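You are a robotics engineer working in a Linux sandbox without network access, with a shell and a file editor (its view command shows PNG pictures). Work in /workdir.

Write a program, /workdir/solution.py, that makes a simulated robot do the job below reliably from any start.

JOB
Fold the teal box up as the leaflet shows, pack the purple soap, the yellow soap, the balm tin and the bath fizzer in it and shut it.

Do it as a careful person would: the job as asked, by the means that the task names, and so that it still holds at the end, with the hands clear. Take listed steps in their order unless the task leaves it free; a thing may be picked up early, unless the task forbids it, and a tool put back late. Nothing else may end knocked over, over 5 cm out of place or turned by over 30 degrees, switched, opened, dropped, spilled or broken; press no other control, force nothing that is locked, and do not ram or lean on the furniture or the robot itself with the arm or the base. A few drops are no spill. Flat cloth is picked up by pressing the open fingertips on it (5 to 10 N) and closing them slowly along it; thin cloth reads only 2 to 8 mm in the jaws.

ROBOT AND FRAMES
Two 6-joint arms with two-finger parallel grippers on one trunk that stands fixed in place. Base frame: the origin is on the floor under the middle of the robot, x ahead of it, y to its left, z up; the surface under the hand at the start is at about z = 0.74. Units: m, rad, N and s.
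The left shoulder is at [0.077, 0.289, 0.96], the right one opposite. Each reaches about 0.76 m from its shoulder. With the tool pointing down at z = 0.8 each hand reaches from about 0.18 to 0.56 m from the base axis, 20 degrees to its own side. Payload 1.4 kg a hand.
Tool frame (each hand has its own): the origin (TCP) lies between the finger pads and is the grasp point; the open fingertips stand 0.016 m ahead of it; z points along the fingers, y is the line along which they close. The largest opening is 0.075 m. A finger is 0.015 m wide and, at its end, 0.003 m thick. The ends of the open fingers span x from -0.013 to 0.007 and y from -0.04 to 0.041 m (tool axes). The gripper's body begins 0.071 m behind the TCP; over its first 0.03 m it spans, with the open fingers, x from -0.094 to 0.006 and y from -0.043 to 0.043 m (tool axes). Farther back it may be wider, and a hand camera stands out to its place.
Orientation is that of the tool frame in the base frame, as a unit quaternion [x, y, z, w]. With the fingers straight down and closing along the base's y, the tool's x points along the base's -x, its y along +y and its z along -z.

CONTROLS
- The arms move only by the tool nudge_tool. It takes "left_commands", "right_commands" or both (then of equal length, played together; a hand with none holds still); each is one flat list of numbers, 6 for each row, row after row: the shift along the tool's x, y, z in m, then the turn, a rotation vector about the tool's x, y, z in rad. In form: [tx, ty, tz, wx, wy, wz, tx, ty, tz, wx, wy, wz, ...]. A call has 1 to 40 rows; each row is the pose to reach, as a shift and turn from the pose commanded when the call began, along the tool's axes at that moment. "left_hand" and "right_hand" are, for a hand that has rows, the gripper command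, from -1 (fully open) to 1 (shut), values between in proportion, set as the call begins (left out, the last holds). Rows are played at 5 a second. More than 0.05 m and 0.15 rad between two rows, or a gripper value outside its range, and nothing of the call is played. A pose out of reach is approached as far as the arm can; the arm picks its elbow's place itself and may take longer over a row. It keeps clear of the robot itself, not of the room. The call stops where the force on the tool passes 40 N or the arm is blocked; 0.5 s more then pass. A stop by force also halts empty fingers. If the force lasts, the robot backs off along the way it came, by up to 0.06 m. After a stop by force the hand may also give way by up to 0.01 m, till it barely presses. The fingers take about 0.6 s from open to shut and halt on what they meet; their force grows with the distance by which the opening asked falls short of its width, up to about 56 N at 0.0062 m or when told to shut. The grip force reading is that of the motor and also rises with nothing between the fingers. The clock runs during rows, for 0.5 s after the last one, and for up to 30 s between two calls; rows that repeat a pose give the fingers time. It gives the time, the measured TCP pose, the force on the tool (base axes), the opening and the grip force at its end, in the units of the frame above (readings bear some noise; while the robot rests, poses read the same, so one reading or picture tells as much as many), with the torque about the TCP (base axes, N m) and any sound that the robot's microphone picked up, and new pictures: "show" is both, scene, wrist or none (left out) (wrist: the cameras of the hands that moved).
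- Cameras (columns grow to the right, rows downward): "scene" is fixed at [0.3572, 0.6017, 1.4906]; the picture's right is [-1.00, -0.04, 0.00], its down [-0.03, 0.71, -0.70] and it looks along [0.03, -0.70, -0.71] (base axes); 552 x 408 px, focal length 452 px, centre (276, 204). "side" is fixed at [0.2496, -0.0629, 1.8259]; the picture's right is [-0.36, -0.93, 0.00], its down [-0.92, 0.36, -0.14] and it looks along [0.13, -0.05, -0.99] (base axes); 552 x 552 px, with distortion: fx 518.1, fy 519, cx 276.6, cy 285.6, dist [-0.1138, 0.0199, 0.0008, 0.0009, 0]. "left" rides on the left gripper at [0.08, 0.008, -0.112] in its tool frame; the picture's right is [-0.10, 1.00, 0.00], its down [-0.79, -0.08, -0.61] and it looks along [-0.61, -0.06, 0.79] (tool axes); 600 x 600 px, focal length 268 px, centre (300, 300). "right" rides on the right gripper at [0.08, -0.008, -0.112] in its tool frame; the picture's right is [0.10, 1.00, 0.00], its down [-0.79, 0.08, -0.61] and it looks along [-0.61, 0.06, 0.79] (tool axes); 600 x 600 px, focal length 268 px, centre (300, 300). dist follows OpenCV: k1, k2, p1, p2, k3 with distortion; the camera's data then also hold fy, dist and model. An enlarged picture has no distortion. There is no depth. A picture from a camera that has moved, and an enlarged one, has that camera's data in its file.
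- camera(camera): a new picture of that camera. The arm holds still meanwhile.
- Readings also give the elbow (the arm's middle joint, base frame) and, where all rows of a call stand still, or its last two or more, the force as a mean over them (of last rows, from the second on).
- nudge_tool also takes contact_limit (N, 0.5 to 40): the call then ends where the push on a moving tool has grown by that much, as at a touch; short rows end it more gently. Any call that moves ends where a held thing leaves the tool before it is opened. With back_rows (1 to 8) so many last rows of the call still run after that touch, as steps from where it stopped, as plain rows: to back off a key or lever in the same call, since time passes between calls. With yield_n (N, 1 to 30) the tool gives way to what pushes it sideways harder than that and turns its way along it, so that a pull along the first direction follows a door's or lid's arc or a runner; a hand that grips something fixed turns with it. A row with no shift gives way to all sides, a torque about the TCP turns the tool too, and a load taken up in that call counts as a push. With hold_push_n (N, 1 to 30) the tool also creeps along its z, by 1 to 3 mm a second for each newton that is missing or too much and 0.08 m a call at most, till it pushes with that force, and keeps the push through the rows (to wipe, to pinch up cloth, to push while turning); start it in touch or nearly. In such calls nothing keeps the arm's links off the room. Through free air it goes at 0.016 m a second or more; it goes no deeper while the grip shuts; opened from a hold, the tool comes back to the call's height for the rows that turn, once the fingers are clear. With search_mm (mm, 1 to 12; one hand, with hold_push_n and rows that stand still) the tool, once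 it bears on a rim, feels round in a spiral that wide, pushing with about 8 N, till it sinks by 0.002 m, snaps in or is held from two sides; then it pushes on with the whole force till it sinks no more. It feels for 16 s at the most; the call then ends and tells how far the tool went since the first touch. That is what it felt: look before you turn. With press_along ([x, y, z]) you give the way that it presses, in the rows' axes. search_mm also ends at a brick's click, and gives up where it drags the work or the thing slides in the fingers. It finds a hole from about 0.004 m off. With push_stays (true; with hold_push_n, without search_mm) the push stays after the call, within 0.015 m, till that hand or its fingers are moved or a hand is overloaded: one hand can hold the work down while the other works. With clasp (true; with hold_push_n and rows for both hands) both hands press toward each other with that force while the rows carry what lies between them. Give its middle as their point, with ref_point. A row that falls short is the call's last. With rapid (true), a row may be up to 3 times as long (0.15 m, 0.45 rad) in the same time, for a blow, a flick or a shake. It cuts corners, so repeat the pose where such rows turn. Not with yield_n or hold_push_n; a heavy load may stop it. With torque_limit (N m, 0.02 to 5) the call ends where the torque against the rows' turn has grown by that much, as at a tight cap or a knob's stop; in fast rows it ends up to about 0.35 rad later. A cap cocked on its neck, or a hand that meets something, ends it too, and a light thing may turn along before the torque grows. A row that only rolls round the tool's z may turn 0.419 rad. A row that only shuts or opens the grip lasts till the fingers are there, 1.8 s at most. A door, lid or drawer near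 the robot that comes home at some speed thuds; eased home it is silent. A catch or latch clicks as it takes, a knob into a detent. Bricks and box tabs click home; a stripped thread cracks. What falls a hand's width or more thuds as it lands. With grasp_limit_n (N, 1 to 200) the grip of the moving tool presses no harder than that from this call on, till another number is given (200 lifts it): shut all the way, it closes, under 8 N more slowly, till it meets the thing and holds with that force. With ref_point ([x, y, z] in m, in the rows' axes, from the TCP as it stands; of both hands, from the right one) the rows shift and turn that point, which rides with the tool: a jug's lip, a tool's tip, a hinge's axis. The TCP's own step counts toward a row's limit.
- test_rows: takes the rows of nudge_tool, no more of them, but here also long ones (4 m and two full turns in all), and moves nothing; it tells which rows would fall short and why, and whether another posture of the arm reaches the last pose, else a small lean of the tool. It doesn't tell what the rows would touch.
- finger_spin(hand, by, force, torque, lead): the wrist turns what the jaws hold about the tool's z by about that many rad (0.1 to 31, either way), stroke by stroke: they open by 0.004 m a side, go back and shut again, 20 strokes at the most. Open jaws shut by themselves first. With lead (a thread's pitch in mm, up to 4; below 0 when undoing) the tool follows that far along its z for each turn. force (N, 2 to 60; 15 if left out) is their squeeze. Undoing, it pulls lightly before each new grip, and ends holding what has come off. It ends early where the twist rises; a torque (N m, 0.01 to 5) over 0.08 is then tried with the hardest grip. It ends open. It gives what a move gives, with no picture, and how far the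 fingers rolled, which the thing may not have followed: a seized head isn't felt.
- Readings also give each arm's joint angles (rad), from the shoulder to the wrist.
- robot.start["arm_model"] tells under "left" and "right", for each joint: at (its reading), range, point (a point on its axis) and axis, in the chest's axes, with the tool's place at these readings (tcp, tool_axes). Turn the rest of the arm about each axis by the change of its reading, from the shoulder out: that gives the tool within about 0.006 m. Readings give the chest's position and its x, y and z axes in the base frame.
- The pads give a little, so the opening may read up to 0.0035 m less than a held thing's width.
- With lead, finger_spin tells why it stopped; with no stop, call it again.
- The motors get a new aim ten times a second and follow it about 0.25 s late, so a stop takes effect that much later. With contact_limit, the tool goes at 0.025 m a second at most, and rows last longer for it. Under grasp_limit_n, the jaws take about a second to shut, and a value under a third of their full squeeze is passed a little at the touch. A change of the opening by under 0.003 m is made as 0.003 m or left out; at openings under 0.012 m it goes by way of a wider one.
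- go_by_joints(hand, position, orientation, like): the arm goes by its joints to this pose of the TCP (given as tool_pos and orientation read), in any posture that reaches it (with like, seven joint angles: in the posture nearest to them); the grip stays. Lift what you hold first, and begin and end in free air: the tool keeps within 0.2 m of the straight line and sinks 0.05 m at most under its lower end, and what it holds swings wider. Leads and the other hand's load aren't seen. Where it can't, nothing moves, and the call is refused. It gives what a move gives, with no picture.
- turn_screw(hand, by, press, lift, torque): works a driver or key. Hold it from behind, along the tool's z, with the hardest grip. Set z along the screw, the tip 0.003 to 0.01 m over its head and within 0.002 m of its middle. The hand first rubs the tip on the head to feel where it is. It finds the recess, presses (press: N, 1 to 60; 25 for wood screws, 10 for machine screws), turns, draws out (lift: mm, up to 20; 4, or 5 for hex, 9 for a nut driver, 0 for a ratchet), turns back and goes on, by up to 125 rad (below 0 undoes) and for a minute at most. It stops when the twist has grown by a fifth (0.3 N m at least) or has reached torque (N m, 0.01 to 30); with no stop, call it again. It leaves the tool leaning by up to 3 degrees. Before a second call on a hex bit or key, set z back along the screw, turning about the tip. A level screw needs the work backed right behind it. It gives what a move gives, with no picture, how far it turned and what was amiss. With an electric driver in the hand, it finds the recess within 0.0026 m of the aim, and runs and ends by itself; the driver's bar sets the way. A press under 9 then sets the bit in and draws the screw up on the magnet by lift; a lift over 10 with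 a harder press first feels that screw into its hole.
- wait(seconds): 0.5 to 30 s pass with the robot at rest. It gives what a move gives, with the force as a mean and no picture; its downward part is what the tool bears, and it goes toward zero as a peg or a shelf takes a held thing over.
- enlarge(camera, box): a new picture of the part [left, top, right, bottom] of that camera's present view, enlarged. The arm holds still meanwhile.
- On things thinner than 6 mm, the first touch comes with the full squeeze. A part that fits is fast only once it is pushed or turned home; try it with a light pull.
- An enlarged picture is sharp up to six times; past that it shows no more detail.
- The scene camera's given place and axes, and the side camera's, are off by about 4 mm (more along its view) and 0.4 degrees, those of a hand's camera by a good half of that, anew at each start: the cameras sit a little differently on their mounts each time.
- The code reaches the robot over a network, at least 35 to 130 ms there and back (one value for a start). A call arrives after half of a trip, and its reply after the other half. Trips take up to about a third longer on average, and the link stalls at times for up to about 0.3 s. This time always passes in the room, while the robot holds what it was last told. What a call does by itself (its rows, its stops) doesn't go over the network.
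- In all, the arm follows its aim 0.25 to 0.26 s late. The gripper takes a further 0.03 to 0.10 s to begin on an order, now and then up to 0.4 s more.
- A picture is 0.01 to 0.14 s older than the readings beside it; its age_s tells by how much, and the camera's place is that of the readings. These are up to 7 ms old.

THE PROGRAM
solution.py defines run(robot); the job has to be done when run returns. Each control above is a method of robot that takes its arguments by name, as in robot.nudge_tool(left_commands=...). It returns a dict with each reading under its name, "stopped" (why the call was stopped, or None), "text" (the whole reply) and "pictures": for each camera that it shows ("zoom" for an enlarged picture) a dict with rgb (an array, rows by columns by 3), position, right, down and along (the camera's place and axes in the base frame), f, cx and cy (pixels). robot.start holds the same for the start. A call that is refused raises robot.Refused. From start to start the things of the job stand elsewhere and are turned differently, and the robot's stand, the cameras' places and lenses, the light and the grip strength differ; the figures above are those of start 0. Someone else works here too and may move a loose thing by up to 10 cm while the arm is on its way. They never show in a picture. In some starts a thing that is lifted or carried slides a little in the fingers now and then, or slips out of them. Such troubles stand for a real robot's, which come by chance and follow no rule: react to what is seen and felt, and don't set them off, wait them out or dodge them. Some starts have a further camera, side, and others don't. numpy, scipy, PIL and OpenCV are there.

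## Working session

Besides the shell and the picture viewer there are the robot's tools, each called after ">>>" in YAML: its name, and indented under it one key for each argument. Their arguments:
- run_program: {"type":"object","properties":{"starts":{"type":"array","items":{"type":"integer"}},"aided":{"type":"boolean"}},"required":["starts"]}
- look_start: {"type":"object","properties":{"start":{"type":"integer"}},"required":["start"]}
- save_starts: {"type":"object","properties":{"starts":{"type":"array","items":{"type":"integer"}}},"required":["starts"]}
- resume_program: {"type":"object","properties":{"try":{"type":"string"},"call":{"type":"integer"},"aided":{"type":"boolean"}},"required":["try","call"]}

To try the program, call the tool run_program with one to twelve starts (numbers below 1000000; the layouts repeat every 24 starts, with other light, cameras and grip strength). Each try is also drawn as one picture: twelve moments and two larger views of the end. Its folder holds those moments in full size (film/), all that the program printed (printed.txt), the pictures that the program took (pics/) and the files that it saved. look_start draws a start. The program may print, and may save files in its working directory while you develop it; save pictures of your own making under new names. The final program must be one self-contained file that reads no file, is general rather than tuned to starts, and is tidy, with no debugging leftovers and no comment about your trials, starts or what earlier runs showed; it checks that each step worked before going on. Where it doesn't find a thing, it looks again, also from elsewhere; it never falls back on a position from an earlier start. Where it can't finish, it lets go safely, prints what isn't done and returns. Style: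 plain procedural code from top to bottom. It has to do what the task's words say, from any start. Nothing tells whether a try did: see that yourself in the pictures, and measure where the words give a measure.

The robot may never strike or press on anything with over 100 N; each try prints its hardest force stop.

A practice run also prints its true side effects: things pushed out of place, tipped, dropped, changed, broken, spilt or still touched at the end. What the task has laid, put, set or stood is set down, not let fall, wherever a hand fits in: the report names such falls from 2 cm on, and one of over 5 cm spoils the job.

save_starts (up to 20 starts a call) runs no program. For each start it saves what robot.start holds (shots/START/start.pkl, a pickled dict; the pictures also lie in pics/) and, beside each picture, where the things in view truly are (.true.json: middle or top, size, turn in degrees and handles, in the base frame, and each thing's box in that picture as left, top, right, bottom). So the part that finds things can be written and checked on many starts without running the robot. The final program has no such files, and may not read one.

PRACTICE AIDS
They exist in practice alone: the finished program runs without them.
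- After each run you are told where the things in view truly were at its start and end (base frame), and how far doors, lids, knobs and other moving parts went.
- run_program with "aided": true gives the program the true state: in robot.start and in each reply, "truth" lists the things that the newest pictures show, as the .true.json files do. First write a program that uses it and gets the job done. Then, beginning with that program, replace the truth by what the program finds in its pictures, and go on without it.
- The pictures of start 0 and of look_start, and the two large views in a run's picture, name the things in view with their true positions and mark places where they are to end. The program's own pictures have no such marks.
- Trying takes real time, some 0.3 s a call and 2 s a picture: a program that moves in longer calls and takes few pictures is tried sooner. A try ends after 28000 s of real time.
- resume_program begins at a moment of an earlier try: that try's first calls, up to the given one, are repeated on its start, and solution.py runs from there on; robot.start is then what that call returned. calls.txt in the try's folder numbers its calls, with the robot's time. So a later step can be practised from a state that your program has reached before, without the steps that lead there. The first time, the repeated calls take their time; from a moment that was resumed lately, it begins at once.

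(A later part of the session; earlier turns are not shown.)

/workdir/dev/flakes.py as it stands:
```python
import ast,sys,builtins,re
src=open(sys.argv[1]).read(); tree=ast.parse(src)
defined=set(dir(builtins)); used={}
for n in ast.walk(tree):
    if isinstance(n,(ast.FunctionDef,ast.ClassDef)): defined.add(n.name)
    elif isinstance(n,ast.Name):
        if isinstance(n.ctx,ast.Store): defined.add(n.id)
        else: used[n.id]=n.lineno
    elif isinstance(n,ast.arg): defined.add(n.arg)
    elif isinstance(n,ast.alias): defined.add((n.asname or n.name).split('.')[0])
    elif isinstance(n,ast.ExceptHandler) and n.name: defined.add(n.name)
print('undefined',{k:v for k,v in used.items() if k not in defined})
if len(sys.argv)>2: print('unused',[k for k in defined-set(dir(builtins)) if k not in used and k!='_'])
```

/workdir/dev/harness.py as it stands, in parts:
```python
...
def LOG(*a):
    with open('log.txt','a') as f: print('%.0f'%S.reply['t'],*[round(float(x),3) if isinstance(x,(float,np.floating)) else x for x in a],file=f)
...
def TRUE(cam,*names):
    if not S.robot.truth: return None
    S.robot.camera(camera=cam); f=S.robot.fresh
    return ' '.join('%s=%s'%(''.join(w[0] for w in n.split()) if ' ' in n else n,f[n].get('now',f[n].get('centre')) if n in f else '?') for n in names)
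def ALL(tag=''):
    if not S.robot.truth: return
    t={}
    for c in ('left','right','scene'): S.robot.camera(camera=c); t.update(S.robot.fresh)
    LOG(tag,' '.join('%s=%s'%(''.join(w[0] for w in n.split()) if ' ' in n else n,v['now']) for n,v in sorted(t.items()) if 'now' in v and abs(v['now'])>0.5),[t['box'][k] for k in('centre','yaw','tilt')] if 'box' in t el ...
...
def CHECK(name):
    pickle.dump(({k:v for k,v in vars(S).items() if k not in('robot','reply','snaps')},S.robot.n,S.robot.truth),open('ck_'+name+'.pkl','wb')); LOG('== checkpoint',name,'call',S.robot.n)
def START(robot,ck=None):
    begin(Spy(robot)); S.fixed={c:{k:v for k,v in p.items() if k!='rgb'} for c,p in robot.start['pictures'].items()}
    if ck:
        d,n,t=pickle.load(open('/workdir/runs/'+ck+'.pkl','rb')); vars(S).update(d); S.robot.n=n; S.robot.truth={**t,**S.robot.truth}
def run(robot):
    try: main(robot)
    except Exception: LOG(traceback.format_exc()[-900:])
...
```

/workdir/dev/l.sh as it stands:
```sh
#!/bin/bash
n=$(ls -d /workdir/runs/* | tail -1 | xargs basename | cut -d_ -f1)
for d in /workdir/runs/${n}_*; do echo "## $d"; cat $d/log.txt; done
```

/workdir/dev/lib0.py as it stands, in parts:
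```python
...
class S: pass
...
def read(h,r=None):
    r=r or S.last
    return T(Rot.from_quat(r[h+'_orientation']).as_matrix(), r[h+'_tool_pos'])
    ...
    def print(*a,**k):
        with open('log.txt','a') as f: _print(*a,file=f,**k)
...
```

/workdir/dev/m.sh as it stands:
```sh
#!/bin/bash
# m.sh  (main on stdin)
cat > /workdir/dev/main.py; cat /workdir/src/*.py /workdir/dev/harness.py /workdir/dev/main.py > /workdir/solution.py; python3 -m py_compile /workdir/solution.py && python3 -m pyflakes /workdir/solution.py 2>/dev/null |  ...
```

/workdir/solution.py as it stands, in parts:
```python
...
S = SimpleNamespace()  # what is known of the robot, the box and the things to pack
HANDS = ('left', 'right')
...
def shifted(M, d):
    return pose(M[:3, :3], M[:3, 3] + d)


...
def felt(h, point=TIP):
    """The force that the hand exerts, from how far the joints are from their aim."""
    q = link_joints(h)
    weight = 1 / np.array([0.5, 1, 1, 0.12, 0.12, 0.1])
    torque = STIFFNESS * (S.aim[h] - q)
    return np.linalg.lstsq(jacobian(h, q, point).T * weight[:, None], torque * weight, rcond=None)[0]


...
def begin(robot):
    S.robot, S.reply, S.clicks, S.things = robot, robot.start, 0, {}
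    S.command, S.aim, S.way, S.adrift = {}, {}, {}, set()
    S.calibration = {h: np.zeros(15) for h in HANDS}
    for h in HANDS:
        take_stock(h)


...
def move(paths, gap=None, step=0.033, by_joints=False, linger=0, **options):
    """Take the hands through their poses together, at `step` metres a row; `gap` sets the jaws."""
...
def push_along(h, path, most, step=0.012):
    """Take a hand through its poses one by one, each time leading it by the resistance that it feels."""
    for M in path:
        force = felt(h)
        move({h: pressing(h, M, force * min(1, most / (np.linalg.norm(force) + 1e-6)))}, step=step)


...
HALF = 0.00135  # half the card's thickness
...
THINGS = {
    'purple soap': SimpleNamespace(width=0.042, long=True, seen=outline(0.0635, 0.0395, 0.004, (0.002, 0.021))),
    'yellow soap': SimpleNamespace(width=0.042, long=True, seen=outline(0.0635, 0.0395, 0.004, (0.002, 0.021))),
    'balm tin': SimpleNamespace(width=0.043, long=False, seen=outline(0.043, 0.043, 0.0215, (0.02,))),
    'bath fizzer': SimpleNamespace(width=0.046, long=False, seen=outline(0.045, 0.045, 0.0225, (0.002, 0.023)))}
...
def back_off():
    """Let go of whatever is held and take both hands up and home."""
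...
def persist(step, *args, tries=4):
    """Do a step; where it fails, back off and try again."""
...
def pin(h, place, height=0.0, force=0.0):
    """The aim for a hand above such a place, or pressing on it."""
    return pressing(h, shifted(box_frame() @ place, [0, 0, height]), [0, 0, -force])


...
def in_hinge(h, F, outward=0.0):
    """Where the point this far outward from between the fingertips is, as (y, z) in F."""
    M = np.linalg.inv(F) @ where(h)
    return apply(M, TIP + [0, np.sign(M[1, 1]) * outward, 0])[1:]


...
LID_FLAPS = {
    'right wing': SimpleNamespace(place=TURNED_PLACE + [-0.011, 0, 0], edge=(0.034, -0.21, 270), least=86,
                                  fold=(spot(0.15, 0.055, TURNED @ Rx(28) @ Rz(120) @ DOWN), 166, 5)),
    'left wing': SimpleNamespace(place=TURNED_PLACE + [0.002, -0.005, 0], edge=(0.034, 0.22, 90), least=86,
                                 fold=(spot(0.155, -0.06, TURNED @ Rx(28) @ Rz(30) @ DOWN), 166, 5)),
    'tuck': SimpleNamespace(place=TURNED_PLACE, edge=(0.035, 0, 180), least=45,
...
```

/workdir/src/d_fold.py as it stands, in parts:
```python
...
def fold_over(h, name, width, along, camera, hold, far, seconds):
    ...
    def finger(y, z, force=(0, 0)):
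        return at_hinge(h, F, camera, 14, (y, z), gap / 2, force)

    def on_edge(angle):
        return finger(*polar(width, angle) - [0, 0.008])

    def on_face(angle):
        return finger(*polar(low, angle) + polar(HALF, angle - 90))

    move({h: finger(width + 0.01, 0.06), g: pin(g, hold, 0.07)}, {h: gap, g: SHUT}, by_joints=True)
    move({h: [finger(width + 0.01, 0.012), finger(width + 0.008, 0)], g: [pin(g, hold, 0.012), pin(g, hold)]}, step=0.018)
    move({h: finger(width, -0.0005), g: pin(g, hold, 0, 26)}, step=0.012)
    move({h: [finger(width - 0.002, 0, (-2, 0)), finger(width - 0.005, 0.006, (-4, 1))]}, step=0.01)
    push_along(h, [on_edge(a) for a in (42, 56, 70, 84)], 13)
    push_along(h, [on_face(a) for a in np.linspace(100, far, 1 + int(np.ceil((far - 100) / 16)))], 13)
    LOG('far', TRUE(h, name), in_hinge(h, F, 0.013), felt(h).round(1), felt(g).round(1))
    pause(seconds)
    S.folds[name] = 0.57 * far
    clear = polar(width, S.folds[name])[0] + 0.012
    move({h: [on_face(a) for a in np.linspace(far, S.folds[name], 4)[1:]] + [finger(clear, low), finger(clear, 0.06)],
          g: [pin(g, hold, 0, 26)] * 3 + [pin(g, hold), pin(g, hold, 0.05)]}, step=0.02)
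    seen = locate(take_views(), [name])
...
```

```bash
cd /workdir; python3 - <<'EOF'
p='src/d_fold.py'; s=open(p).read()
old=s[s.index("    move({h: finger(width, -0.0005), g: pin(g, hold, 0, 26)}"):s.index("    push_along(h, [on_edge(a) for a in (42, 56, 70, 84)], 13)")]
new='''    move({h: finger(width + 0.008, 0, (0, -6)), g: pin(g, hold, 0, 26)}, step=0.012, linger=1)
    felt_table = np.clip(in_hinge(h, F, gap / 2)[1] + HALF, -0.005, 0.005)
    F = shifted(F, [0, 0, felt_table])
    move({h: [finger(width + 0.006, 0), finger(width - 0.002, 0, (-3, 0))]}, step=0.01, linger=1)
    LOG('at edge', name, round(1000 * felt_table, 1), in_hinge(h, F, gap / 2) - [width, 0], felt(h).round(1), TRUE(h, name))
    move({h: finger(width - 0.005, 0.006, (-4, 1))}, step=0.008)
'''
s=s.replace(old,new)
open(p,'w').write(s)
EOF
cat > src/g_run.py <<'EOF'


# ---------------------------------------------------------------- the job

def clear_table():
    persist(find_blank)
    for name in sorted(THINGS, key=lambda n: -abs(S.things.get(n, [0, 1])[1])):
        persist(park, name, tries=8)
    CHECK('cleared')


def fold_tray():
    for step in (crease_side, fold_side, fold_ears):
        for h in HANDS:
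            persist(step, h)
        CHECK(step.__name__)
    for step in (crease_front, crease_top, lock_front):
        persist(step)
        CHECK(step.__name__)


def pack_things():
    for name in sorted(THINGS, key=lambda n: abs(S.things[n][1])):
        persist(pack, name, tries=8)
    S.things = {}
    CHECK('packed')


def shut_lid():
    for name in LID_FLAPS:
        persist(crease_flap, name)
        persist(fold_flap, name)
    CHECK('flaps')
    persist(crease_back)
    CHECK('back')
    persist(shut_box)


def run(robot):
    begin(robot)
    stages = {'making room': clear_table, 'folding the box up': fold_tray, 'packing the things': pack_things,
              'shutting the box': shut_lid}
    for done, stage in enumerate(stages.values()):
        try:
            stage()
        except Failed as failure:
            back_off()
            print(f'Stopped because {failure}. Not done: {", ".join(list(stages)[done:])}.')
            return
    print('The box is folded, packed and shut.')
EOF
python3 - <<'EOF'
p='/workdir/dev/harness.py'; s=open(p).read()
s=s.replace("def run(robot):\n","_run = run\ndef run(robot):\n",1)
open(p,'w').write(s)
EOF
dev/m.sh <<'EOF'
def main(robot):
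    START(robot)
    clear_table(); fold_tray(); pack_things(); shut_lid()
    ALL('end')
EOF
python3 dev/flakes.py solution.py
```

```text
undefined {}
```

>>> run_program:
  starts: [0,3,4,7]
  aided: true

```text
start 0: the program ran to its end; ended at 932 s after 683 calls; force stops 0; side effects: none; picture: runs/080_start0/film.png
truly, at the start (base frame, m): teal box middle [0.394, 0.01, 0.741], turned -111.0 degrees; purple soap middle [0.426, 0.179, 0.751], turned 137.0 degrees; teal box inside top [0.396, 0.009, 0.743], turned -111.0 degrees; yellow soap middle [0.253, -0.265, 0.751], turned -175.0 degrees; balm tin middle [0.245, 0.231, 0.75], turned 130.0 degrees; bath fizzer middle [0.486, -0.266, 0.752], turned 159.0 degrees; teal box left front ear middle [0.34, 0.151, 0.741], turned to -0.0 degrees (shut 90.0, open 0.0); teal box wall top middle [0.279, 0.054, 0.741], turned to -0.0 degrees (shut 90.0, open 0.0); teal box front wall middle [0.302, 0.045, 0.741], turned to -0.0 degrees (shut 90.0, open 0.0); teal box inner wall middle [0.256, 0.062, 0.741], turned to 0.0 degrees (shut 90.0, open 0.0); teal box left side middle [0.434, 0.116, 0.741], turned to 0.0 degrees (shut 90.0, open 0.0); teal box right side middle [0.354, -0.096, 0.741], turned to 0.0 degrees (shut 90.0, open 0.0); teal box right front ear middle [0.26, -0.06, 0.741], turned to -0.0 degrees (shut 90.0, open 0.0); teal box right back ear middle [0.445, -0.13, 0.741], turned to 0.0 degrees (shut 90.0, open 0.0); teal box left back ear middle [0.525, 0.081, 0.741], turned to 0.0 degrees (shut 90.0, open 0.0); teal box back wall middle [0.486, -0.025, 0.741], turned to -0.0 degrees (shut 90.0, open 0.0)
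truly, at the end (base frame, m): teal box middle [0.376, -0.071, 0.741], turned 0.0 degrees; teal box inside top [0.376, -0.069, 0.743], turned 0.0 degrees; yellow soap middle [0.335, -0.091, 0.754], turned -180.0 degrees; balm tin middle [0.415, -0.038, 0.753], turned -169.0 degrees; bath fizzer middle [0.41, -0.092, 0.755], turned 75.0 degrees; teal box wall top middle [0.376, -0.144, 0.785], turned to 87.0 degrees (shut 90.0, open 0.0); teal box lid flap middle [0.376, -0.136, 0.78], turned to 89.4 degrees (shut 90.0, open 0.0); teal box left front ear middle [0.312, -0.144, 0.763], turned to 89.6 degrees (shut 90.0, open 0.0); teal box left lid wing middle [0.291, -0.067, 0.775], turned to 95.0 degrees (shut 90.0, open 0.0); teal box lid middle [0.376, -0.063, 0.791], turned to 88.4 degrees (shut 90.0, open 0.0); teal box left side middle [0.285, -0.071, 0.763], turned to 90.9 degrees (shut 90.0, open 0.0); teal box inner wall middle [0.376, -0.14, 0.764], turned to 92.0 degrees (shut 90.0, open 0.0); teal box front wall middle [0.376, -0.147, 0.763], turned to 89.3 degrees (shut 90.0, open 0.0); teal box left back ear middle [0.309, 0.003, 0.762], turned to 89.4 degrees (shut 90.0, open 0.0); teal box right front ear middle [0.44, -0.144, 0.763], turned to 89.6 degrees (shut 90.0, open 0.0); teal box back wall middle [0.376, 0.007, 0.763], turned to 86.6 degrees (shut 90.0, open 0.0)
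truly, parts that move: teal box left front ear turns from 90 (shut) to 0 (open) degrees: -0 at the start, -1.9 to 150.2 on the way, 89.6 at the end; teal box wall top turns from 90 (shut) to 0 (open) degrees: -0 at the start, -0 to 92.5 on the way, 87 at the end; teal box front wall turns from 90 (shut) to 0 (open) degrees: -0 at the start, -0 to 92.2 on the way, 89.3 at the end; teal box inner wall turns from 90 (shut) to 0 (open) degrees: 0 at the start, 0 to 109.3 on the way, 92 at the end; teal box left side turns from 90 (shut) to 0 (open) degrees: 0 at the start, 0 to 135.2 on the way, 90.9 at the end; teal box right side turns from 90 (shut) to 0 (open) degrees: 0 at the start, 0 to 134.8 on the way, 89.1 at the end; teal box right front ear turns from 90 (shut) to 0 (open) degrees: -0 at the start, -1.2 to 153.8 on the way, 89.6 at the end; teal box right back ear turns from 90 (shut) to 0 (open) degrees: 0 at the start, -1.2 to 146.6 on the way, 89.4 at the end

start 3: the program ran to its end; ended at 1137 s after 844 calls; force stops 0; side effects: none; picture: runs/080_start3/film.png
truly, at the start (base frame, m): teal box middle [0.385, 0.051, 0.741], turned -48.0 degrees; purple soap middle [0.44, 0.322, 0.751], turned -97.0 degrees; teal box inside top [0.386, 0.052, 0.743], turned -48.0 degrees; yellow soap middle [0.382, -0.248, 0.751], turned 100.0 degrees; balm tin middle [0.271, 0.351, 0.75], turned -93.0 degrees; bath fizzer middle [0.502, -0.255, 0.752], turned -157.0 degrees; teal box wall top middle [0.293, -0.032, 0.741], turned to -0.0 degrees (shut 90.0, open 0.0); teal box inner wall middle [0.275, -0.048, 0.741], turned to 0.0 degrees (shut 90.0, open 0.0); teal box front wall middle [0.312, -0.015, 0.741], turned to -0.0 degrees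 (shut 90.0, open 0.0); teal box right front ear middle [0.386, -0.1, 0.741], turned to -0.0 degrees (shut 90.0, open 0.0); teal box left back ear middle [0.381, 0.2, 0.741], turned to 0.0 degrees (shut 90.0, open 0.0); teal box left side middle [0.309, 0.135, 0.741], turned to 0.0 degrees (shut 90.0, open 0.0); teal box right side middle [0.461, -0.033, 0.741], turned to 0.0 degrees (shut 90.0, open 0.0); teal box left lid wing middle [0.459, 0.258, 0.741], turned to 0.0 degrees (shut 90.0, open 0.0); teal box left front ear middle [0.234, 0.067, 0.741], turned to -0.0 degrees (shut 90.0, open 0.0); teal box back wall middle [0.458, 0.117, 0.741], turned to -0.0 degrees (shut 90.0, open 0.0)
truly, at the end (base frame, m): teal box middle [0.374, -0.107, 0.741], turned -2.0 degrees; purple soap middle [0.415, -0.068, 0.754], turned 178.0 degrees; teal box inside top [0.374, -0.106, 0.743], turned -2.0 degrees; yellow soap middle [0.408, -0.119, 0.754], turned 178.0 degrees; balm tin middle [0.342, -0.074, 0.753], turned -128.0 degrees; bath fizzer middle [0.332, -0.121, 0.755], turned 121.0 degrees; teal box lid flap middle [0.378, 0.039, 0.892], turned to 58.5 degrees (shut 90.0, open 0.0); teal box left lid wing middle [0.293, 0.019, 0.818], turned to 96.8 degrees (shut 90.0, open 0.0); teal box wall top middle [0.371, -0.181, 0.785], turned to 90.4 degrees (shut 90.0, open 0.0); teal box lid middle [0.378, 0.031, 0.811], turned to 74.0 degrees (shut 90.0, open 0.0); teal box left front ear middle [0.307, -0.179, 0.763], turned to 89.5 degrees (shut 90.0, open 0.0); teal box left side middle [0.282, -0.104, 0.763], turned to 89.7 degrees (shut 90.0, open 0.0); teal box inner wall middle [0.371, -0.177, 0.763], turned to 88.7 degrees (shut 90.0, open 0.0); teal box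 front wall middle [0.371, -0.184, 0.763], turned to 89.3 degrees (shut 90.0, open 0.0); teal box left back ear middle [0.309, -0.035, 0.763], turned to 97.6 degrees (shut 90.0, open 0.0); teal box right lid wing middle [0.463, 0.014, 0.818], turned to 97.0 degrees (shut 90.0, open 0.0)
truly, parts that move: teal box wall top turns from 90 (shut) to 0 (open) degrees: -0 at the start, -0 to 93.9 on the way, 90.4 at the end; teal box inner wall turns from 90 (shut) to 0 (open) degrees: 0 at the start, 0 to 109.5 on the way, 88.7 at the end; teal box front wall turns from 90 (shut) to 0 (open) degrees: -0 at the start, -0 to 92.1 on the way, 89.3 at the end; teal box right front ear turns from 90 (shut) to 0 (open) degrees: -0 at the start, -1.7 to 148 on the way, 89.5 at the end; teal box left back ear turns from 90 (shut) to 0 (open) degrees: 0 at the start, -3.6 to 163 on the way, 97.6 at the end; teal box left side turns from 90 (shut) to 0 (open) degrees: 0 at the start, 0 to 136.1 on the way, 89.7 at the end; teal box right side turns from 90 (shut) to 0 (open) degrees: 0 at the start, 0 to 135.1 on the way, 89.7 at the end; teal box left lid wing turns from 90 (shut) to 0 (open) degrees: 0 at the start, 0 to 165 on the way, 96.8 at the end

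start 4: the program ran to its end; ended at 638 s after 464 calls; force stops 0; side effects: none; picture: runs/080_start4/film.png
truly, at the start (base frame, m): teal box middle [0.456, -0.064, 0.741], turned -102.0 degrees; purple soap middle [0.367, 0.288, 0.751], turned 32.0 degrees; teal box inside top [0.458, -0.064, 0.743], turned -102.0 degrees; yellow soap middle [0.516, -0.263, 0.751], turned -139.0 degrees; balm tin middle [0.615, 0.089, 0.75], turned 100.0 degrees; bath fizzer middle [0.488, -0.423, 0.752], turned 87.0 degrees; teal box inner wall middle [0.312, -0.032, 0.741], turned to 0.0 degrees (shut 90.0, open 0.0); teal box left front ear middle [0.383, 0.068, 0.741], turned to -0.0 degrees (shut 90.0, open 0.0); teal box wall top middle [0.336, -0.037, 0.741], turned to -0.0 degrees (shut 90.0, open 0.0); teal box front wall middle [0.36, -0.042, 0.741], turned to -0.0 degrees (shut 90.0, open 0.0); teal box left side middle [0.481, 0.047, 0.741], turned to 0.0 degrees (shut 90.0, open 0.0); teal box right front ear middle [0.334, -0.152, 0.741], turned to -0.0 degrees (shut 90.0, open 0.0); teal box right side middle [0.432, -0.174, 0.741], turned to 0.0 degrees (shut 90.0, open 0.0); teal box left back ear middle [0.576, 0.026, 0.741], turned to 0.0 degrees (shut 90.0, open 0.0); teal box back wall middle [0.552, -0.085, 0.741], turned to -0.0 degrees (shut 90.0, open 0.0); teal box right back ear middle [0.527, -0.195, 0.741], turned to 0.0 degrees (shut 90.0, open 0.0)
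truly, at the end (base frame, m): teal box middle [0.373, -0.031, 0.742], turned 0.0 degrees; purple soap middle [0.302, 0.43, 0.751], turned -1.0 degrees; teal box inside top [0.373, -0.03, 0.743], turned 0.0 degrees; yellow soap middle [0.374, -0.378, 0.751], turned 178.0 degrees; balm tin middle [0.398, 0.43, 0.75], turned 145.0 degrees; bath fizzer middle [0.27, -0.372, 0.752], turned 155.0 degrees; teal box inner wall middle [0.374, -0.173, 0.766], turned to 6.5 degrees (shut 90.0, open 0.0); teal box wall top middle [0.374, -0.153, 0.753], turned to 15.8 degrees (shut 90.0, open 0.0); teal box front wall middle [0.374, -0.129, 0.746], turned to 12.6 degrees (shut 90.0, open 0.0); teal box left front ear middle [0.305, -0.107, 0.768], turned to 84.5 degrees (shut 90.0, open 0.0); teal box right front ear middle [0.443, -0.104, 0.768], turned to 89.2 degrees (shut 90.0, open 0.0); teal box left side middle [0.278, -0.032, 0.763], turned to 79.6 degrees (shut 90.0, open 0.0); teal box left back ear middle [0.301, 0.045, 0.767], turned to 81.6 degrees (shut 90.0, open 0.0); teal box right side middle [0.469, -0.031, 0.763], turned to 79.6 degrees (shut 90.0, open 0.0); teal box right back ear middle [0.444, 0.044, 0.767], turned to 86.4 degrees (shut 90.0, open 0.0); teal box back wall middle [0.373, 0.067, 0.742], turned to -0.0 degrees (shut 90.0, open 0.0)
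truly, parts that move: teal box inner wall turns from 90 (shut) to 0 (open) degrees: 0 at the start, 0 to 29.5 on the way, 6.5 at the end; teal box left front ear turns from 90 (shut) to 0 (open) degrees: -0 at the start, -3.9 to 146.8 on the way, 84.5 at the end; teal box wall top turns from 90 (shut) to 0 (open) degrees: -0 at the start, -0 to 91.7 on the way, 15.8 at the end; teal box front wall turns from 90 (shut) to 0 (open) degrees: -0 at the start, -0.1 to 92.1 on the way, 12.6 at the end; teal box left side turns from 90 (shut) to 0 (open) degrees: 0 at the start, 0 to 136.3 on the way, 79.6 at the end; teal box right front ear turns from 90 (shut) to 0 (open) degrees: -0 at the start, -0.9 to 154.8 on the way, 89.2 at the end; teal box right side turns from 90 (shut) to 0 (open) degrees: 0 at the start, 0 to 134.6 on the way, 79.6 at the end; teal box left back ear turns from 90 (shut) to 0 (open) degrees: 0 at the start, -3.9 to 142.3 on the way, 81.6 at the end

start 7: the program ran to its end; ended at 880 s after 603 calls; force stops 0; side effects: none; picture: runs/080_start7/film.png
truly, at the start (base frame, m): teal box middle [0.338, -0.02, 0.741], turned -121.0 degrees; purple soap middle [0.295, 0.186, 0.751], turned -87.0 degrees; teal box inside top [0.339, -0.021, 0.743], turned -121.0 degrees; yellow soap middle [0.467, -0.314, 0.751], turned 113.0 degrees; balm tin middle [0.441, 0.221, 0.75], turned -100.0 degrees; bath fizzer middle [0.371, -0.275, 0.752], turned 64.0 degrees; teal box wall top middle [0.232, 0.043, 0.741], turned to -0.0 degrees (shut 90.0, open 0.0); teal box front wall middle [0.253, 0.031, 0.741], turned to -0.0 degrees (shut 90.0, open 0.0); teal box inner wall middle [0.211, 0.056, 0.741], turned to 0.0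 degrees (shut 90.0, open 0.0); teal box left front ear middle [0.31, 0.128, 0.741], turned to -0.0 degrees (shut 90.0, open 0.0); teal box left side middle [0.396, 0.077, 0.741], turned to 0.0 degrees (shut 90.0, open 0.0); teal box right front ear middle [0.193, -0.065, 0.741], turned to -0.0 degrees (shut 90.0, open 0.0); teal box right side middle [0.279, -0.117, 0.741], turned to 0.0 degrees (shut 90.0, open 0.0); teal box right back ear middle [0.363, -0.167, 0.741], turned to 0.0 degrees (shut 90.0, open 0.0); teal box back wall middle [0.422, -0.071, 0.741], turned to -0.0 degrees (shut 90.0, open 0.0); teal box left back ear middle [0.479, 0.026, 0.741], turned to 0.0 degrees (shut 90.0, open 0.0)
truly, at the end (base frame, m): teal box middle [0.372, -0.066, 0.741], turned 1.0 degrees; purple soap middle [0.41, -0.034, 0.754], turned 1.0 degrees; teal box inside top [0.372, -0.064, 0.743], turned 1.0 degrees; yellow soap middle [0.331, -0.089, 0.754], turned -178.0 degrees; balm tin middle [0.333, -0.035, 0.753], turned -88.0 degrees; bath fizzer middle [0.406, -0.086, 0.755], turned 59.0 degrees; teal box wall top middle [0.374, -0.139, 0.785], turned to 90.4 degrees (shut 90.0, open 0.0); teal box left front ear middle [0.309, -0.141, 0.763], turned to 89.5 degrees (shut 90.0, open 0.0); teal box lid flap middle [0.373, -0.131, 0.768], turned to 86.7 degrees (shut 90.0, open 0.0); teal box lid middle [0.372, -0.059, 0.785], turned to 92.7 degrees (shut 90.0, open 0.0); teal box left lid wing middle [0.286, -0.063, 0.769], turned to 93.9 degrees (shut 90.0, open 0.0); teal box inner wall middle [0.374, -0.136, 0.763], turned to 88.6 degrees (shut 90.0, open 0.0); teal box front wall middle [0.374, -0.143, 0.763], turned to 89.3 degrees (shut 90.0, open 0.0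); teal box left side middle [0.28, -0.068, 0.763], turned to 89.1 degrees (shut 90.0, open 0.0); teal box left back ear middle [0.303, 0.006, 0.763], turned to 89.3 degrees (shut 90.0, open 0.0); teal box right front ear middle [0.438, -0.138, 0.763], turned to 89.5 degrees (shut 90.0, open 0.0)
truly, parts that move: teal box wall top turns from 90 (shut) to 0 (open) degrees: -0 at the start, -0 to 97.3 on the way, 90.4 at the end; teal box front wall turns from 90 (shut) to 0 (open) degrees: -0 at the start, -0 to 92.1 on the way, 89.3 at the end; teal box inner wall turns from 90 (shut) to 0 (open) degrees: 0 at the start, 0 to 109.1 on the way, 88.6 at the end; teal box left front ear turns from 90 (shut) to 0 (open) degrees: -0 at the start, -2.8 to 151.2 on the way, 89.5 at the end; teal box left side turns from 90 (shut) to 0 (open) degrees: 0 at the start, 0 to 135.7 on the way, 89.1 at the end; teal box right front ear turns from 90 (shut) to 0 (open) degrees: -0 at the start, -2.7 to 153.4 on the way, 89.5 at the end; teal box right side turns from 90 (shut) to 0 (open) degrees: 0 at the start, 0 to 135.7 on the way, 89.1 at the end; teal box right back ear turns from 90 (shut) to 0 (open) degrees: 0 at the start, -2.7 to 148.5 on the way, 89.5 at the end
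```

```bash
cd /workdir; dev/l.sh | grep "##\|!!\|checkpoint\|at edge\| end \|Error\|Failed" | grep -v "LOOK True" | cut -c1-170
```

```text
## /workdir/runs/080_start0
111 == checkpoint cleared call 72
188 == checkpoint crease_side call 138
200 at edge left side -1.1 [-0.0007  0.0036] [-0.2 -3.6 -2.2] ls=11.7
230 at edge right side -1.2 [-0.0053  0.0035] [ 0.4  2.5 -1.1] rs=10.7
250 == checkpoint fold_side call 184
345 == checkpoint fold_ears call 228
400 == checkpoint crease_front call 257
425 == checkpoint crease_top call 278
460 !! heard: click, click
478 == checkpoint lock_front call 325
570 == checkpoint packed call 385
618 at edge right wing -0.3 [-0.0046 -0.0002] [-2.7 -0.1 -0.1] rw=11.2
685 at edge left wing -0.1 [-0.0025  0.0004] [ 3.3  0.2 -1.7] lw=12.4
730 !!FAILED crease_flap ['tuck'] the tuck could not be creased
749 at edge tuck -1.3 [-0.002   0.0019] [ 0.  -3.3 -1.5] tuck=11.9
759 == checkpoint flaps call 528
793 == checkpoint back call 549
858 !!FAILED shut_box [] the lid does not stay shut
931 end bw=86.6 fw=89.3 iw=92.0 lbe=89.4 lfe=89.6 ls=90.9 lw=95.0 lid=88.4 rfe=89.6 tuck=89.4 wt=87.0 [[0.376, -0.071, 0.741], 0.0, 0]
## /workdir/runs/080_start3
116 == checkpoint cleared call 72
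208 == checkpoint crease_side call 150
220 at edge left side -1.8 [-0.0017  0.0032] [ 0.3 -3.4 -2.2] ls=12.7
251 at edge right side 0.6 [-0.0044  0.005 ] [-0.3  3.  -1.8] rs=11.2
271 == checkpoint fold_side call 196
327 !!LIMIT right joint 3 9.2 call 224 fold_ears
329 !!LIMIT right joint 3 9.2 call 225 fold_ears
331 !!LIMIT right joint 3 9.2 call 226 fold_ears
339 !!LIMIT right joint 3 9.2 call 228 fold_ears
341 !!LIMIT right joint 3 4.6 call 229 fold_ears
368 == checkpoint fold_ears call 240
422 == checkpoint crease_front call 269
448 == checkpoint crease_top call 290
486 !! heard: click, click
502 == checkpoint lock_front call 337
593 == checkpoint packed call 397
642 at edge right wing -2.1 [-0.0052  0.0009] [-2.5 -0.4 -0.8] rw=12.3
711 at edge left wing -0.4 [-0.0014  0.0011] [ 3.5  0.2 -1. ] lw=11.0
768 at edge tuck -1.6 [-0.0018  0.0012] [ 0.2 -3.2 -1.2] tuck=12.8
779 == checkpoint flaps call 532
813 == checkpoint back call 553
881 !!FAILED shut_box [] the lid does not stay shut
952 !!FAILED shut_box [] the lid does not stay shut
959 !!LOOK False 0 [128, 152] call 693
1046 !!FAILED shut_box [] the lid does not stay shut
1135 !!FAILED shut_box [] the lid does not stay shut
    raise Failed('the lid does not stay shut')
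<run_path>.Failed: the lid does not stay shut
## /workdir/runs/080_start4
90 !!FAILED park ['balm tin'] the balm tin has been moved
118 == checkpoint cleared call 77
194 == checkpoint crease_side call 142
206 at edge left side -0.5 [0.0005 0.004 ] [ 0.1 -4.  -2.7] ls=13.1
237 at edge right side -0.0 [-0.0066  0.0043] [ 0.2  2.5 -1.1] rs=10.7
257 == checkpoint fold_side call 188
352 == checkpoint fold_ears call 232
406 == checkpoint crease_front call 261
431 == checkpoint crease_top call 282
482 !!FAILED lock_front [] the tabs did not click home
535 !!FAILED lock_front [] the tabs did not click home
587 !!FAILED lock_front [] the tabs did not click home
638 !!FAILED lock_front [] the tabs did not click home
    raise Failed('the tabs did not click home')
<run_path>.Failed: the tabs did not click home
## /workdir/runs/080_start7
120 == checkpoint cleared call 72
197 == checkpoint crease_side call 134
209 at edge left side -0.9 [-0.0002  0.0011] [-0.1 -3.4 -1.4] ls=11.1
241 at edge right side -0.1 [-0.0037  0.0038] [ 0.4  3.1 -1.8] rs=8.9
261 == checkpoint fold_side call 180
358 == checkpoint fold_ears call 224
414 == checkpoint crease_front call 253
440 == checkpoint crease_top call 274
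478 !! heard: click, click
496 == checkpoint lock_front call 321
588 == checkpoint packed call 381
635 at edge right wing -0.3 [-0.0056  0.0007] [-2.9 -0.  -0.4] rw=12.6
704 at edge left wing 0.1 [-0.0027  0.0016] [ 3.8  0.6 -2.5] lw=12.4
765 at edge tuck -1.6 [-0.0015  0.001 ] [ 0.1 -3.3 -0.7] tuck=12.5
776 == checkpoint flaps call 516
811 == checkpoint back call 537
879 end fw=89.3 iw=88.6 lbe=89.3 lfe=89.5 ls=89.1 lw=93.9 lid=92.7 rfe=89.5 tuck=86.7 wt=90.4 [[0.372, -0.066, 0.741], 1.0, 0]
```

```bash
cd /workdir; for s in 0 7; do echo "## $s"; sed -n '/checkpoint flaps/,$p' runs/080_start$s/log.txt | cut -c1-170; done; echo "## 3"; sed -n '/checkpoint flaps/,$p' runs/080_start3/log.txt | head -42 | cut -c1-170
```

```text
## 0
759 == checkpoint flaps call 528
763 found [ 0.3761 -0.0584  1.5929] {'tuck': 62, 'back': 0}
771 gripped 0.002
779 lifted bw=48.9 lid=10.8 tuck=30.7 lw=96.7 rw=91.2 [-0.4  1.8  4.3]
793 found [ 0.3762 -0.0576  1.5944] {'back': 18}
793 back fw=89.3 iw=92.0 lbe=83.6 lfe=89.5 ls=88.9 lw=96.7 rw=91.2 tuck=48.3 wt=87.0 [[0.377, -0.06, 0.741], 1.0, 0]
793 == checkpoint back call 549
795 state [45048, 30863, 15805, 10340, 7766, 10684]
796 found [ 0.3763 -0.057   1.5953] {'back': 21, 'lid': -3}
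796 lid fw=89.3 iw=92.0 lbe=83.6 lfe=89.5 ls=88.9 lw=96.7 rw=91.2 tuck=48.3 wt=87.0 [[0.377, -0.06, 0.741], 1.0, 0]
798 found [ 0.3763 -0.0571  1.5952] {'back': 21, 'lid': -3}
817 raised [ 0.3764 -0.0648  1.5953] 54.438 bw=90.6 lid=53.7 tuck=48.3 lw=96.7 rw=91.2 [-0.0398  0.0719] [ 0.3 -1.7 -3.1]
822 taken bw=90.6 lid=63.2 tuck=62.8 [-0.0068  0.0933] [ 0.3  0.5 -0.2]
828 (25, 52) bw=90.0 lid=64.2 tuck=71.1 [-0.0092  0.09  ] [ 0.5  1.6 -1. ]
830 (25, 66) bw=90.0 lid=65.2 tuck=87.1 [-0.0131  0.0833] [ 0.9  2.4 -0.7]
831 (24, 80) bw=90.0 lid=65.4 tuck=103.6 [-0.019   0.0805] [ 1.3  3.  -0.8]
832 (22, 92) bw=89.9 lid=66.1 tuck=111.2 [-0.0215  0.0786] [ 1.8  4.4 -2.6]
833 (19, 98) bw=89.9 lid=70.7 tuck=113.3 [-0.0215  0.0663] [ 1.7  4.2 -0.9]
834 (16, 100) bw=89.9 lid=72.2 tuck=113.3 [-0.021  0.062] [ 1.7  4.4 -1. ]
835 (13, 100) bw=89.9 lid=74.7 tuck=113.3 [-0.0203  0.0551] [ 1.8  4.  -0.1]
836 (11.5, 98) bw=89.9 lid=74.3 tuck=112.8 [-0.0202  0.054 ] [ 1.7  3.6 -0.2]
844 down bw=89.9 lid=87.4 tuck=23.8 [0.0094 0.0414] [ 1.   2.1 -7.9]
856 state [14424, 23211, 33688, 47350, 22247, 20010]
858 found [ 0.3752 -0.0609  1.5903] {'back': 52, 'lid': 50}
858 lid fw=89.3 iw=92.0 lbe=85.8 lfe=89.5 ls=88.9 lw=96.5 lid=51.0 rw=91.2 tuck=48.0 wt=87.0 [[0.376, -0.065, 0.741], 1.0, 0]
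858 !!FAILED shut_box [] the lid does not stay shut
863 state [13634, 22348, 33486, 47930, 22661, 20298]
864 found [ 0.375  -0.0609  1.5895] {'back': 52, 'lid': 50}
864 lid fw=89.3 iw=92.0 lbe=85.8 lfe=89.5 ls=88.9 lw=96.5 lid=51.0 rw=91.2 tuck=48.0 wt=87.0 [[0.376, -0.065, 0.741], 1.0, 0]
866 found [ 0.375  -0.061   1.5893] {'back': 52, 'lid': 50}
885 raised [ 0.3784 -0.0699  1.5773] 37.705 bw=69.9 lid=60.7 tuck=48.0 lw=95.3 rw=87.7 [-0.025   0.0845] [ 1.1 -4.2 -7.5]
893 taken bw=74.3 lid=59.8 tuck=83.7 [-0.0372  0.1224] [ 1.3 -2.8 -9. ]
901 (25, 52) bw=84.0 lid=72.5 tuck=63.4 [-0.0063  0.0823] [-0.2  1.3 -0.7]
902 (25, 66) bw=83.9 lid=70.6 tuck=78.2 [-0.0133  0.0832] [-0.2  1.9  0.4]
903 (24, 80) bw=83.9 lid=69.6 tuck=93.3 [-0.0204  0.0828] [-0.3  2.1  0.5]
904 (22, 92) bw=83.9 lid=71.0 tuck=101.8 [-0.0231  0.0781] [-0.3  2.7 -0.6]
905 (19, 98) bw=84.3 lid=74.0 tuck=103.2 [-0.0233  0.0698] [ 0.1  3.  -1.1]
907 (16, 100) bw=84.9 lid=76.7 tuck=103.1 [-0.0219  0.0621] [ 0.4  3.  -0.7]
908 (13, 100) bw=85.3 lid=79.1 tuck=101.4 [-0.0199  0.0551] [ 0.4  2.9 -0.5]
909 (11.5, 98) bw=85.6 lid=80.8 tuck=98.7 [-0.0182  0.0506] [ 0.6  2.8 -0.2]
918 down bw=87.0 lid=92.6 tuck=86.8 [0.0178 0.0367] [-0.1  8.  -0.6]
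929 state [-9151, -3607, -1919, -1936, 24418, 27318]
931 found [ 0.3757 -0.0677  1.5708] {'back': 87, 'lid': 89}
931 lid bw=86.6 fw=89.3 iw=92.0 lbe=89.4 lfe=89.6 ls=90.9 lw=95.0 lid=88.4 rfe=89.6 tuck=89.4 wt=87.0 [[0.376, -0.071, 0.741], 0.0, 0]
931 end bw=86.6 fw=89.3 iw=92.0 lbe=89.4 lfe=89.6 ls=90.9 lw=95.0 lid=88.4 rfe=89.6 tuck=89.4 wt=87.0 [[0.376, -0.071, 0.741], 0.0, 0]
## 7
776 == checkpoint flaps call 516
780 found [ 0.3704 -0.0572  1.5836] {'tuck': 64, 'back': 0}
789 gripped 0.003
797 lifted bw=48.3 lid=11.5 tuck=31.3 lw=94.0 rw=92.5 [-0.2  1.4  4.8]
811 found [ 0.3704 -0.0575  1.5822] {'back': 19}
811 back fw=89.3 iw=88.6 lbe=83.4 lfe=89.5 ls=89.1 lw=94.0 rw=92.5 tuck=48.8 wt=90.4 [[0.371, -0.056, 0.741], 1.0, 0]
811 == checkpoint back call 537
813 state [44870, 31483, 16450, 12160, 8636, 11512]
815 found [ 0.371  -0.057   1.5836] {'back': 21, 'lid': -2}
815 lid fw=89.3 iw=88.6 lbe=83.4 lfe=89.5 ls=89.1 lw=94.0 rw=92.5 tuck=48.8 wt=90.4 [[0.371, -0.056, 0.741], 1.0, 0]
817 found [ 0.3708 -0.0572  1.5832] {'back': 21, 'lid': -3}
837 raised [ 0.3708 -0.0658  1.5811] 54.995 bw=90.6 lid=54.5 tuck=49.4 lw=93.9 rw=92.5 [-0.0392  0.0704] [ 0.1 -1.  -2.4]
842 taken bw=90.6 lid=63.1 tuck=63.2 [-0.0074  0.0947] [ 0.3  0.7 -1. ]
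848 (25, 52) bw=89.8 lid=65.7 tuck=71.7 [-0.0092  0.0871] [ 0.4  1.4 -0.8]
849 (25, 66) bw=89.8 lid=65.9 tuck=87.3 [-0.0132  0.0836] [ 0.4  2.2 -0.4]
850 (24, 80) bw=89.8 lid=65.8 tuck=102.9 [-0.0187  0.0813] [ 0.4  2.9 -0.9]
852 (22, 92) bw=89.8 lid=68.2 tuck=112.1 [-0.021   0.0752] [ 0.4  3.8 -2. ]
853 (19, 98) bw=89.8 lid=72.0 tuck=112.0 [-0.0209  0.066 ] [ 0.5  4.  -0.5]
854 (16, 100) bw=89.8 lid=74.0 tuck=111.9 [-0.0202  0.0614] [ 0.6  4.4 -0.3]
856 (13, 100) bw=89.8 lid=76.4 tuck=111.9 [-0.0195  0.0555] [ 0.7  4.6 -0.6]
857 (11.5, 98) bw=89.8 lid=78.1 tuck=111.9 [-0.0188  0.0511] [ 0.9  4.4 -0.3]
865 down bw=89.6 lid=90.1 tuck=89.9 [0.0093 0.0375] [-0.1 -0.2 -0. ]
877 state [-10970, -5429, -3300, -4276, 23303, 26187]
879 found [ 0.3708 -0.0661  1.5792] {'back': 87, 'lid': 91}
879 lid fw=89.3 iw=88.6 lbe=89.3 lfe=89.5 ls=89.1 lw=93.9 lid=92.7 rfe=89.5 tuck=86.7 wt=90.4 [[0.372, -0.066, 0.741], 1.0, 0]
879 end fw=89.3 iw=88.6 lbe=89.3 lfe=89.5 ls=89.1 lw=93.9 lid=92.7 rfe=89.5 tuck=86.7 wt=90.4 [[0.372, -0.066, 0.741], 1.0, 0]
## 3
779 == checkpoint flaps call 532
782 found [ 0.376  -0.0632  1.6094] {'tuck': 63, 'back': 0}
791 gripped 0.002
799 lifted bw=2.9 lid=67.4 tuck=20.2 lw=96.9 rw=97.0 [-0.9  3.7 12.3]
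813 found [ 0.3762 -0.0631  1.6049] {'back': 19}
813 back fw=89.3 iw=89.1 lbe=83.4 lfe=89.5 ls=89.1 lw=96.9 lid=24.7 rw=97.0 tuck=43.0 wt=90.0 [[0.377, -0.064, 0.741], 1.0, 0]
813 == checkpoint back call 553
815 state [46045, 33376, 17982, 13849, 10786, 13653]
816 found [ 0.3764 -0.0624  1.6036] {'back': 7, 'lid': 16}
816 lid fw=89.3 iw=89.1 lbe=83.4 lfe=89.5 ls=89.1 lw=96.9 lid=24.7 rw=97.0 tuck=43.0 wt=90.0 [[0.377, -0.064, 0.741], 1.0, 0]
818 found [ 0.3763 -0.0624  1.6035] {'back': 6, 'lid': 17}
837 !!LOOK True 0.956 [156] call 576
837 raised [ 0.378  -0.0679  1.6062] 42.955 bw=2.8 lid=128.3 tuck=43.0 lw=106.9 rw=97.0 [-0.0228  0.074 ] [ 0.7 -3.7 -4.9]
844 taken bw=2.8 lid=128.3 tuck=43.0 [-0.0071  0.0924] [-0.1  0.3  0.1]
852 (25, 52) bw=0.8 lid=104.9 tuck=43.0 [-0.012   0.0892] [-0.2  0.4  0. ]
854 (25, 66) bw=0.8 lid=104.9 tuck=43.0 [-0.0159  0.083 ] [-0.1  0.4  0.5]
854 (24, 80) bw=0.8 lid=104.9 tuck=43.0 [-0.0228  0.0809] [-0.1 -0.1  0.4]
856 (22, 92) bw=0.8 lid=104.9 tuck=43.0 [-0.0241  0.0734] [-0.2 -0.7  1. ]
857 (19, 98) bw=0.8 lid=104.9 tuck=43.0 [-0.021   0.0689] [-0.3 -0.   0.4]
858 (16, 100) bw=0.8 lid=104.9 tuck=43.0 [-0.0213  0.0614] [-0.2 -0.   0.8]
859 (13, 100) bw=0.9 lid=104.9 tuck=43.0 [-0.0205  0.0548] [-0.  -0.2  0.7]
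860 (11.5, 98) bw=0.9 lid=104.9 tuck=? [-0.0177  0.0506] [0.2 0.1 0.7]
868 down bw=0.9 lid=104.8 tuck=? [0.0096 0.037 ] [ 0.2 -0.3  1.1]
880 state [12875, 22637, 31419, 30262, 17900, 16986]
881 !!LOOK True 0.951 [69, 139] call 615
881 found [ 0.3726 -0.073   1.5675] {'back': 48, 'lid': 44}
881 lid fw=89.3 iw=89.1 lbe=94.8 lfe=89.5 ls=89.1 lw=96.8 lid=73.6 rw=97.0 tuck=43.0 wt=90.0 [[0.375, -0.106, 0.741], 0.0, 0]
881 !!FAILED shut_box [] the lid does not stay shut
886 state [15830, 26045, 33361, 30899, 18523, 17894]
888 !!LOOK True 0.952 [72, 146] call 627
888 found [ 0.3723 -0.0779  1.5677] {'back': 45, 'lid': 45}
888 lid fw=89.3 iw=89.1 lbe=94.8 lfe=89.5 ls=89.1 lw=96.8 lid=73.6 rw=97.0 tuck=43.0 wt=90.0 [[0.375, -0.106, 0.741], 0.0, 0]
890 !!LOOK True 0.952 [69, 151] call 633
890 found [ 0.3722 -0.078   1.5685] {'back': 44, 'lid': 47}
909 !!LOOK True 0.957 [98] call 644
909 raised [ 0.3734 -0.078   1.5607] 41.394 bw=0.4 lid=114.6 tuck=43.0 lw=103.9 rw=97.0 [-0.0403  0.0635] [ 0.4 -1.1 -1.5]
916 taken bw=0.2 lid=126.6 tuck=74.1 [-0.0072  0.0961] [-0.1  0.8 -2. ]
923 (25, 52) bw=0.0 lid=127.6 tuck=84.4 [-0.0089  0.0899] [-0.   1.9 -3.1]
924 (25, 66) bw=0.5 lid=128.1 tuck=89.5 [-0.0199  0.0862] [ 0.3  1.1 -2.6]
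925 (24, 80) bw=0.7 lid=128.2 tuck=99.7 [-0.0215  0.0836] [ 0.4  1.6 -4.3]
926 (22, 92) bw=2.3 lid=128.2 tuck=111.5 [-0.0223  0.0759] [ 0.5  2.2 -5.4]
927 (19, 98) bw=1.5 lid=106.7 tuck=59.2 [-0.0211  0.0568] [-0.1  0.3 -0.1]
```

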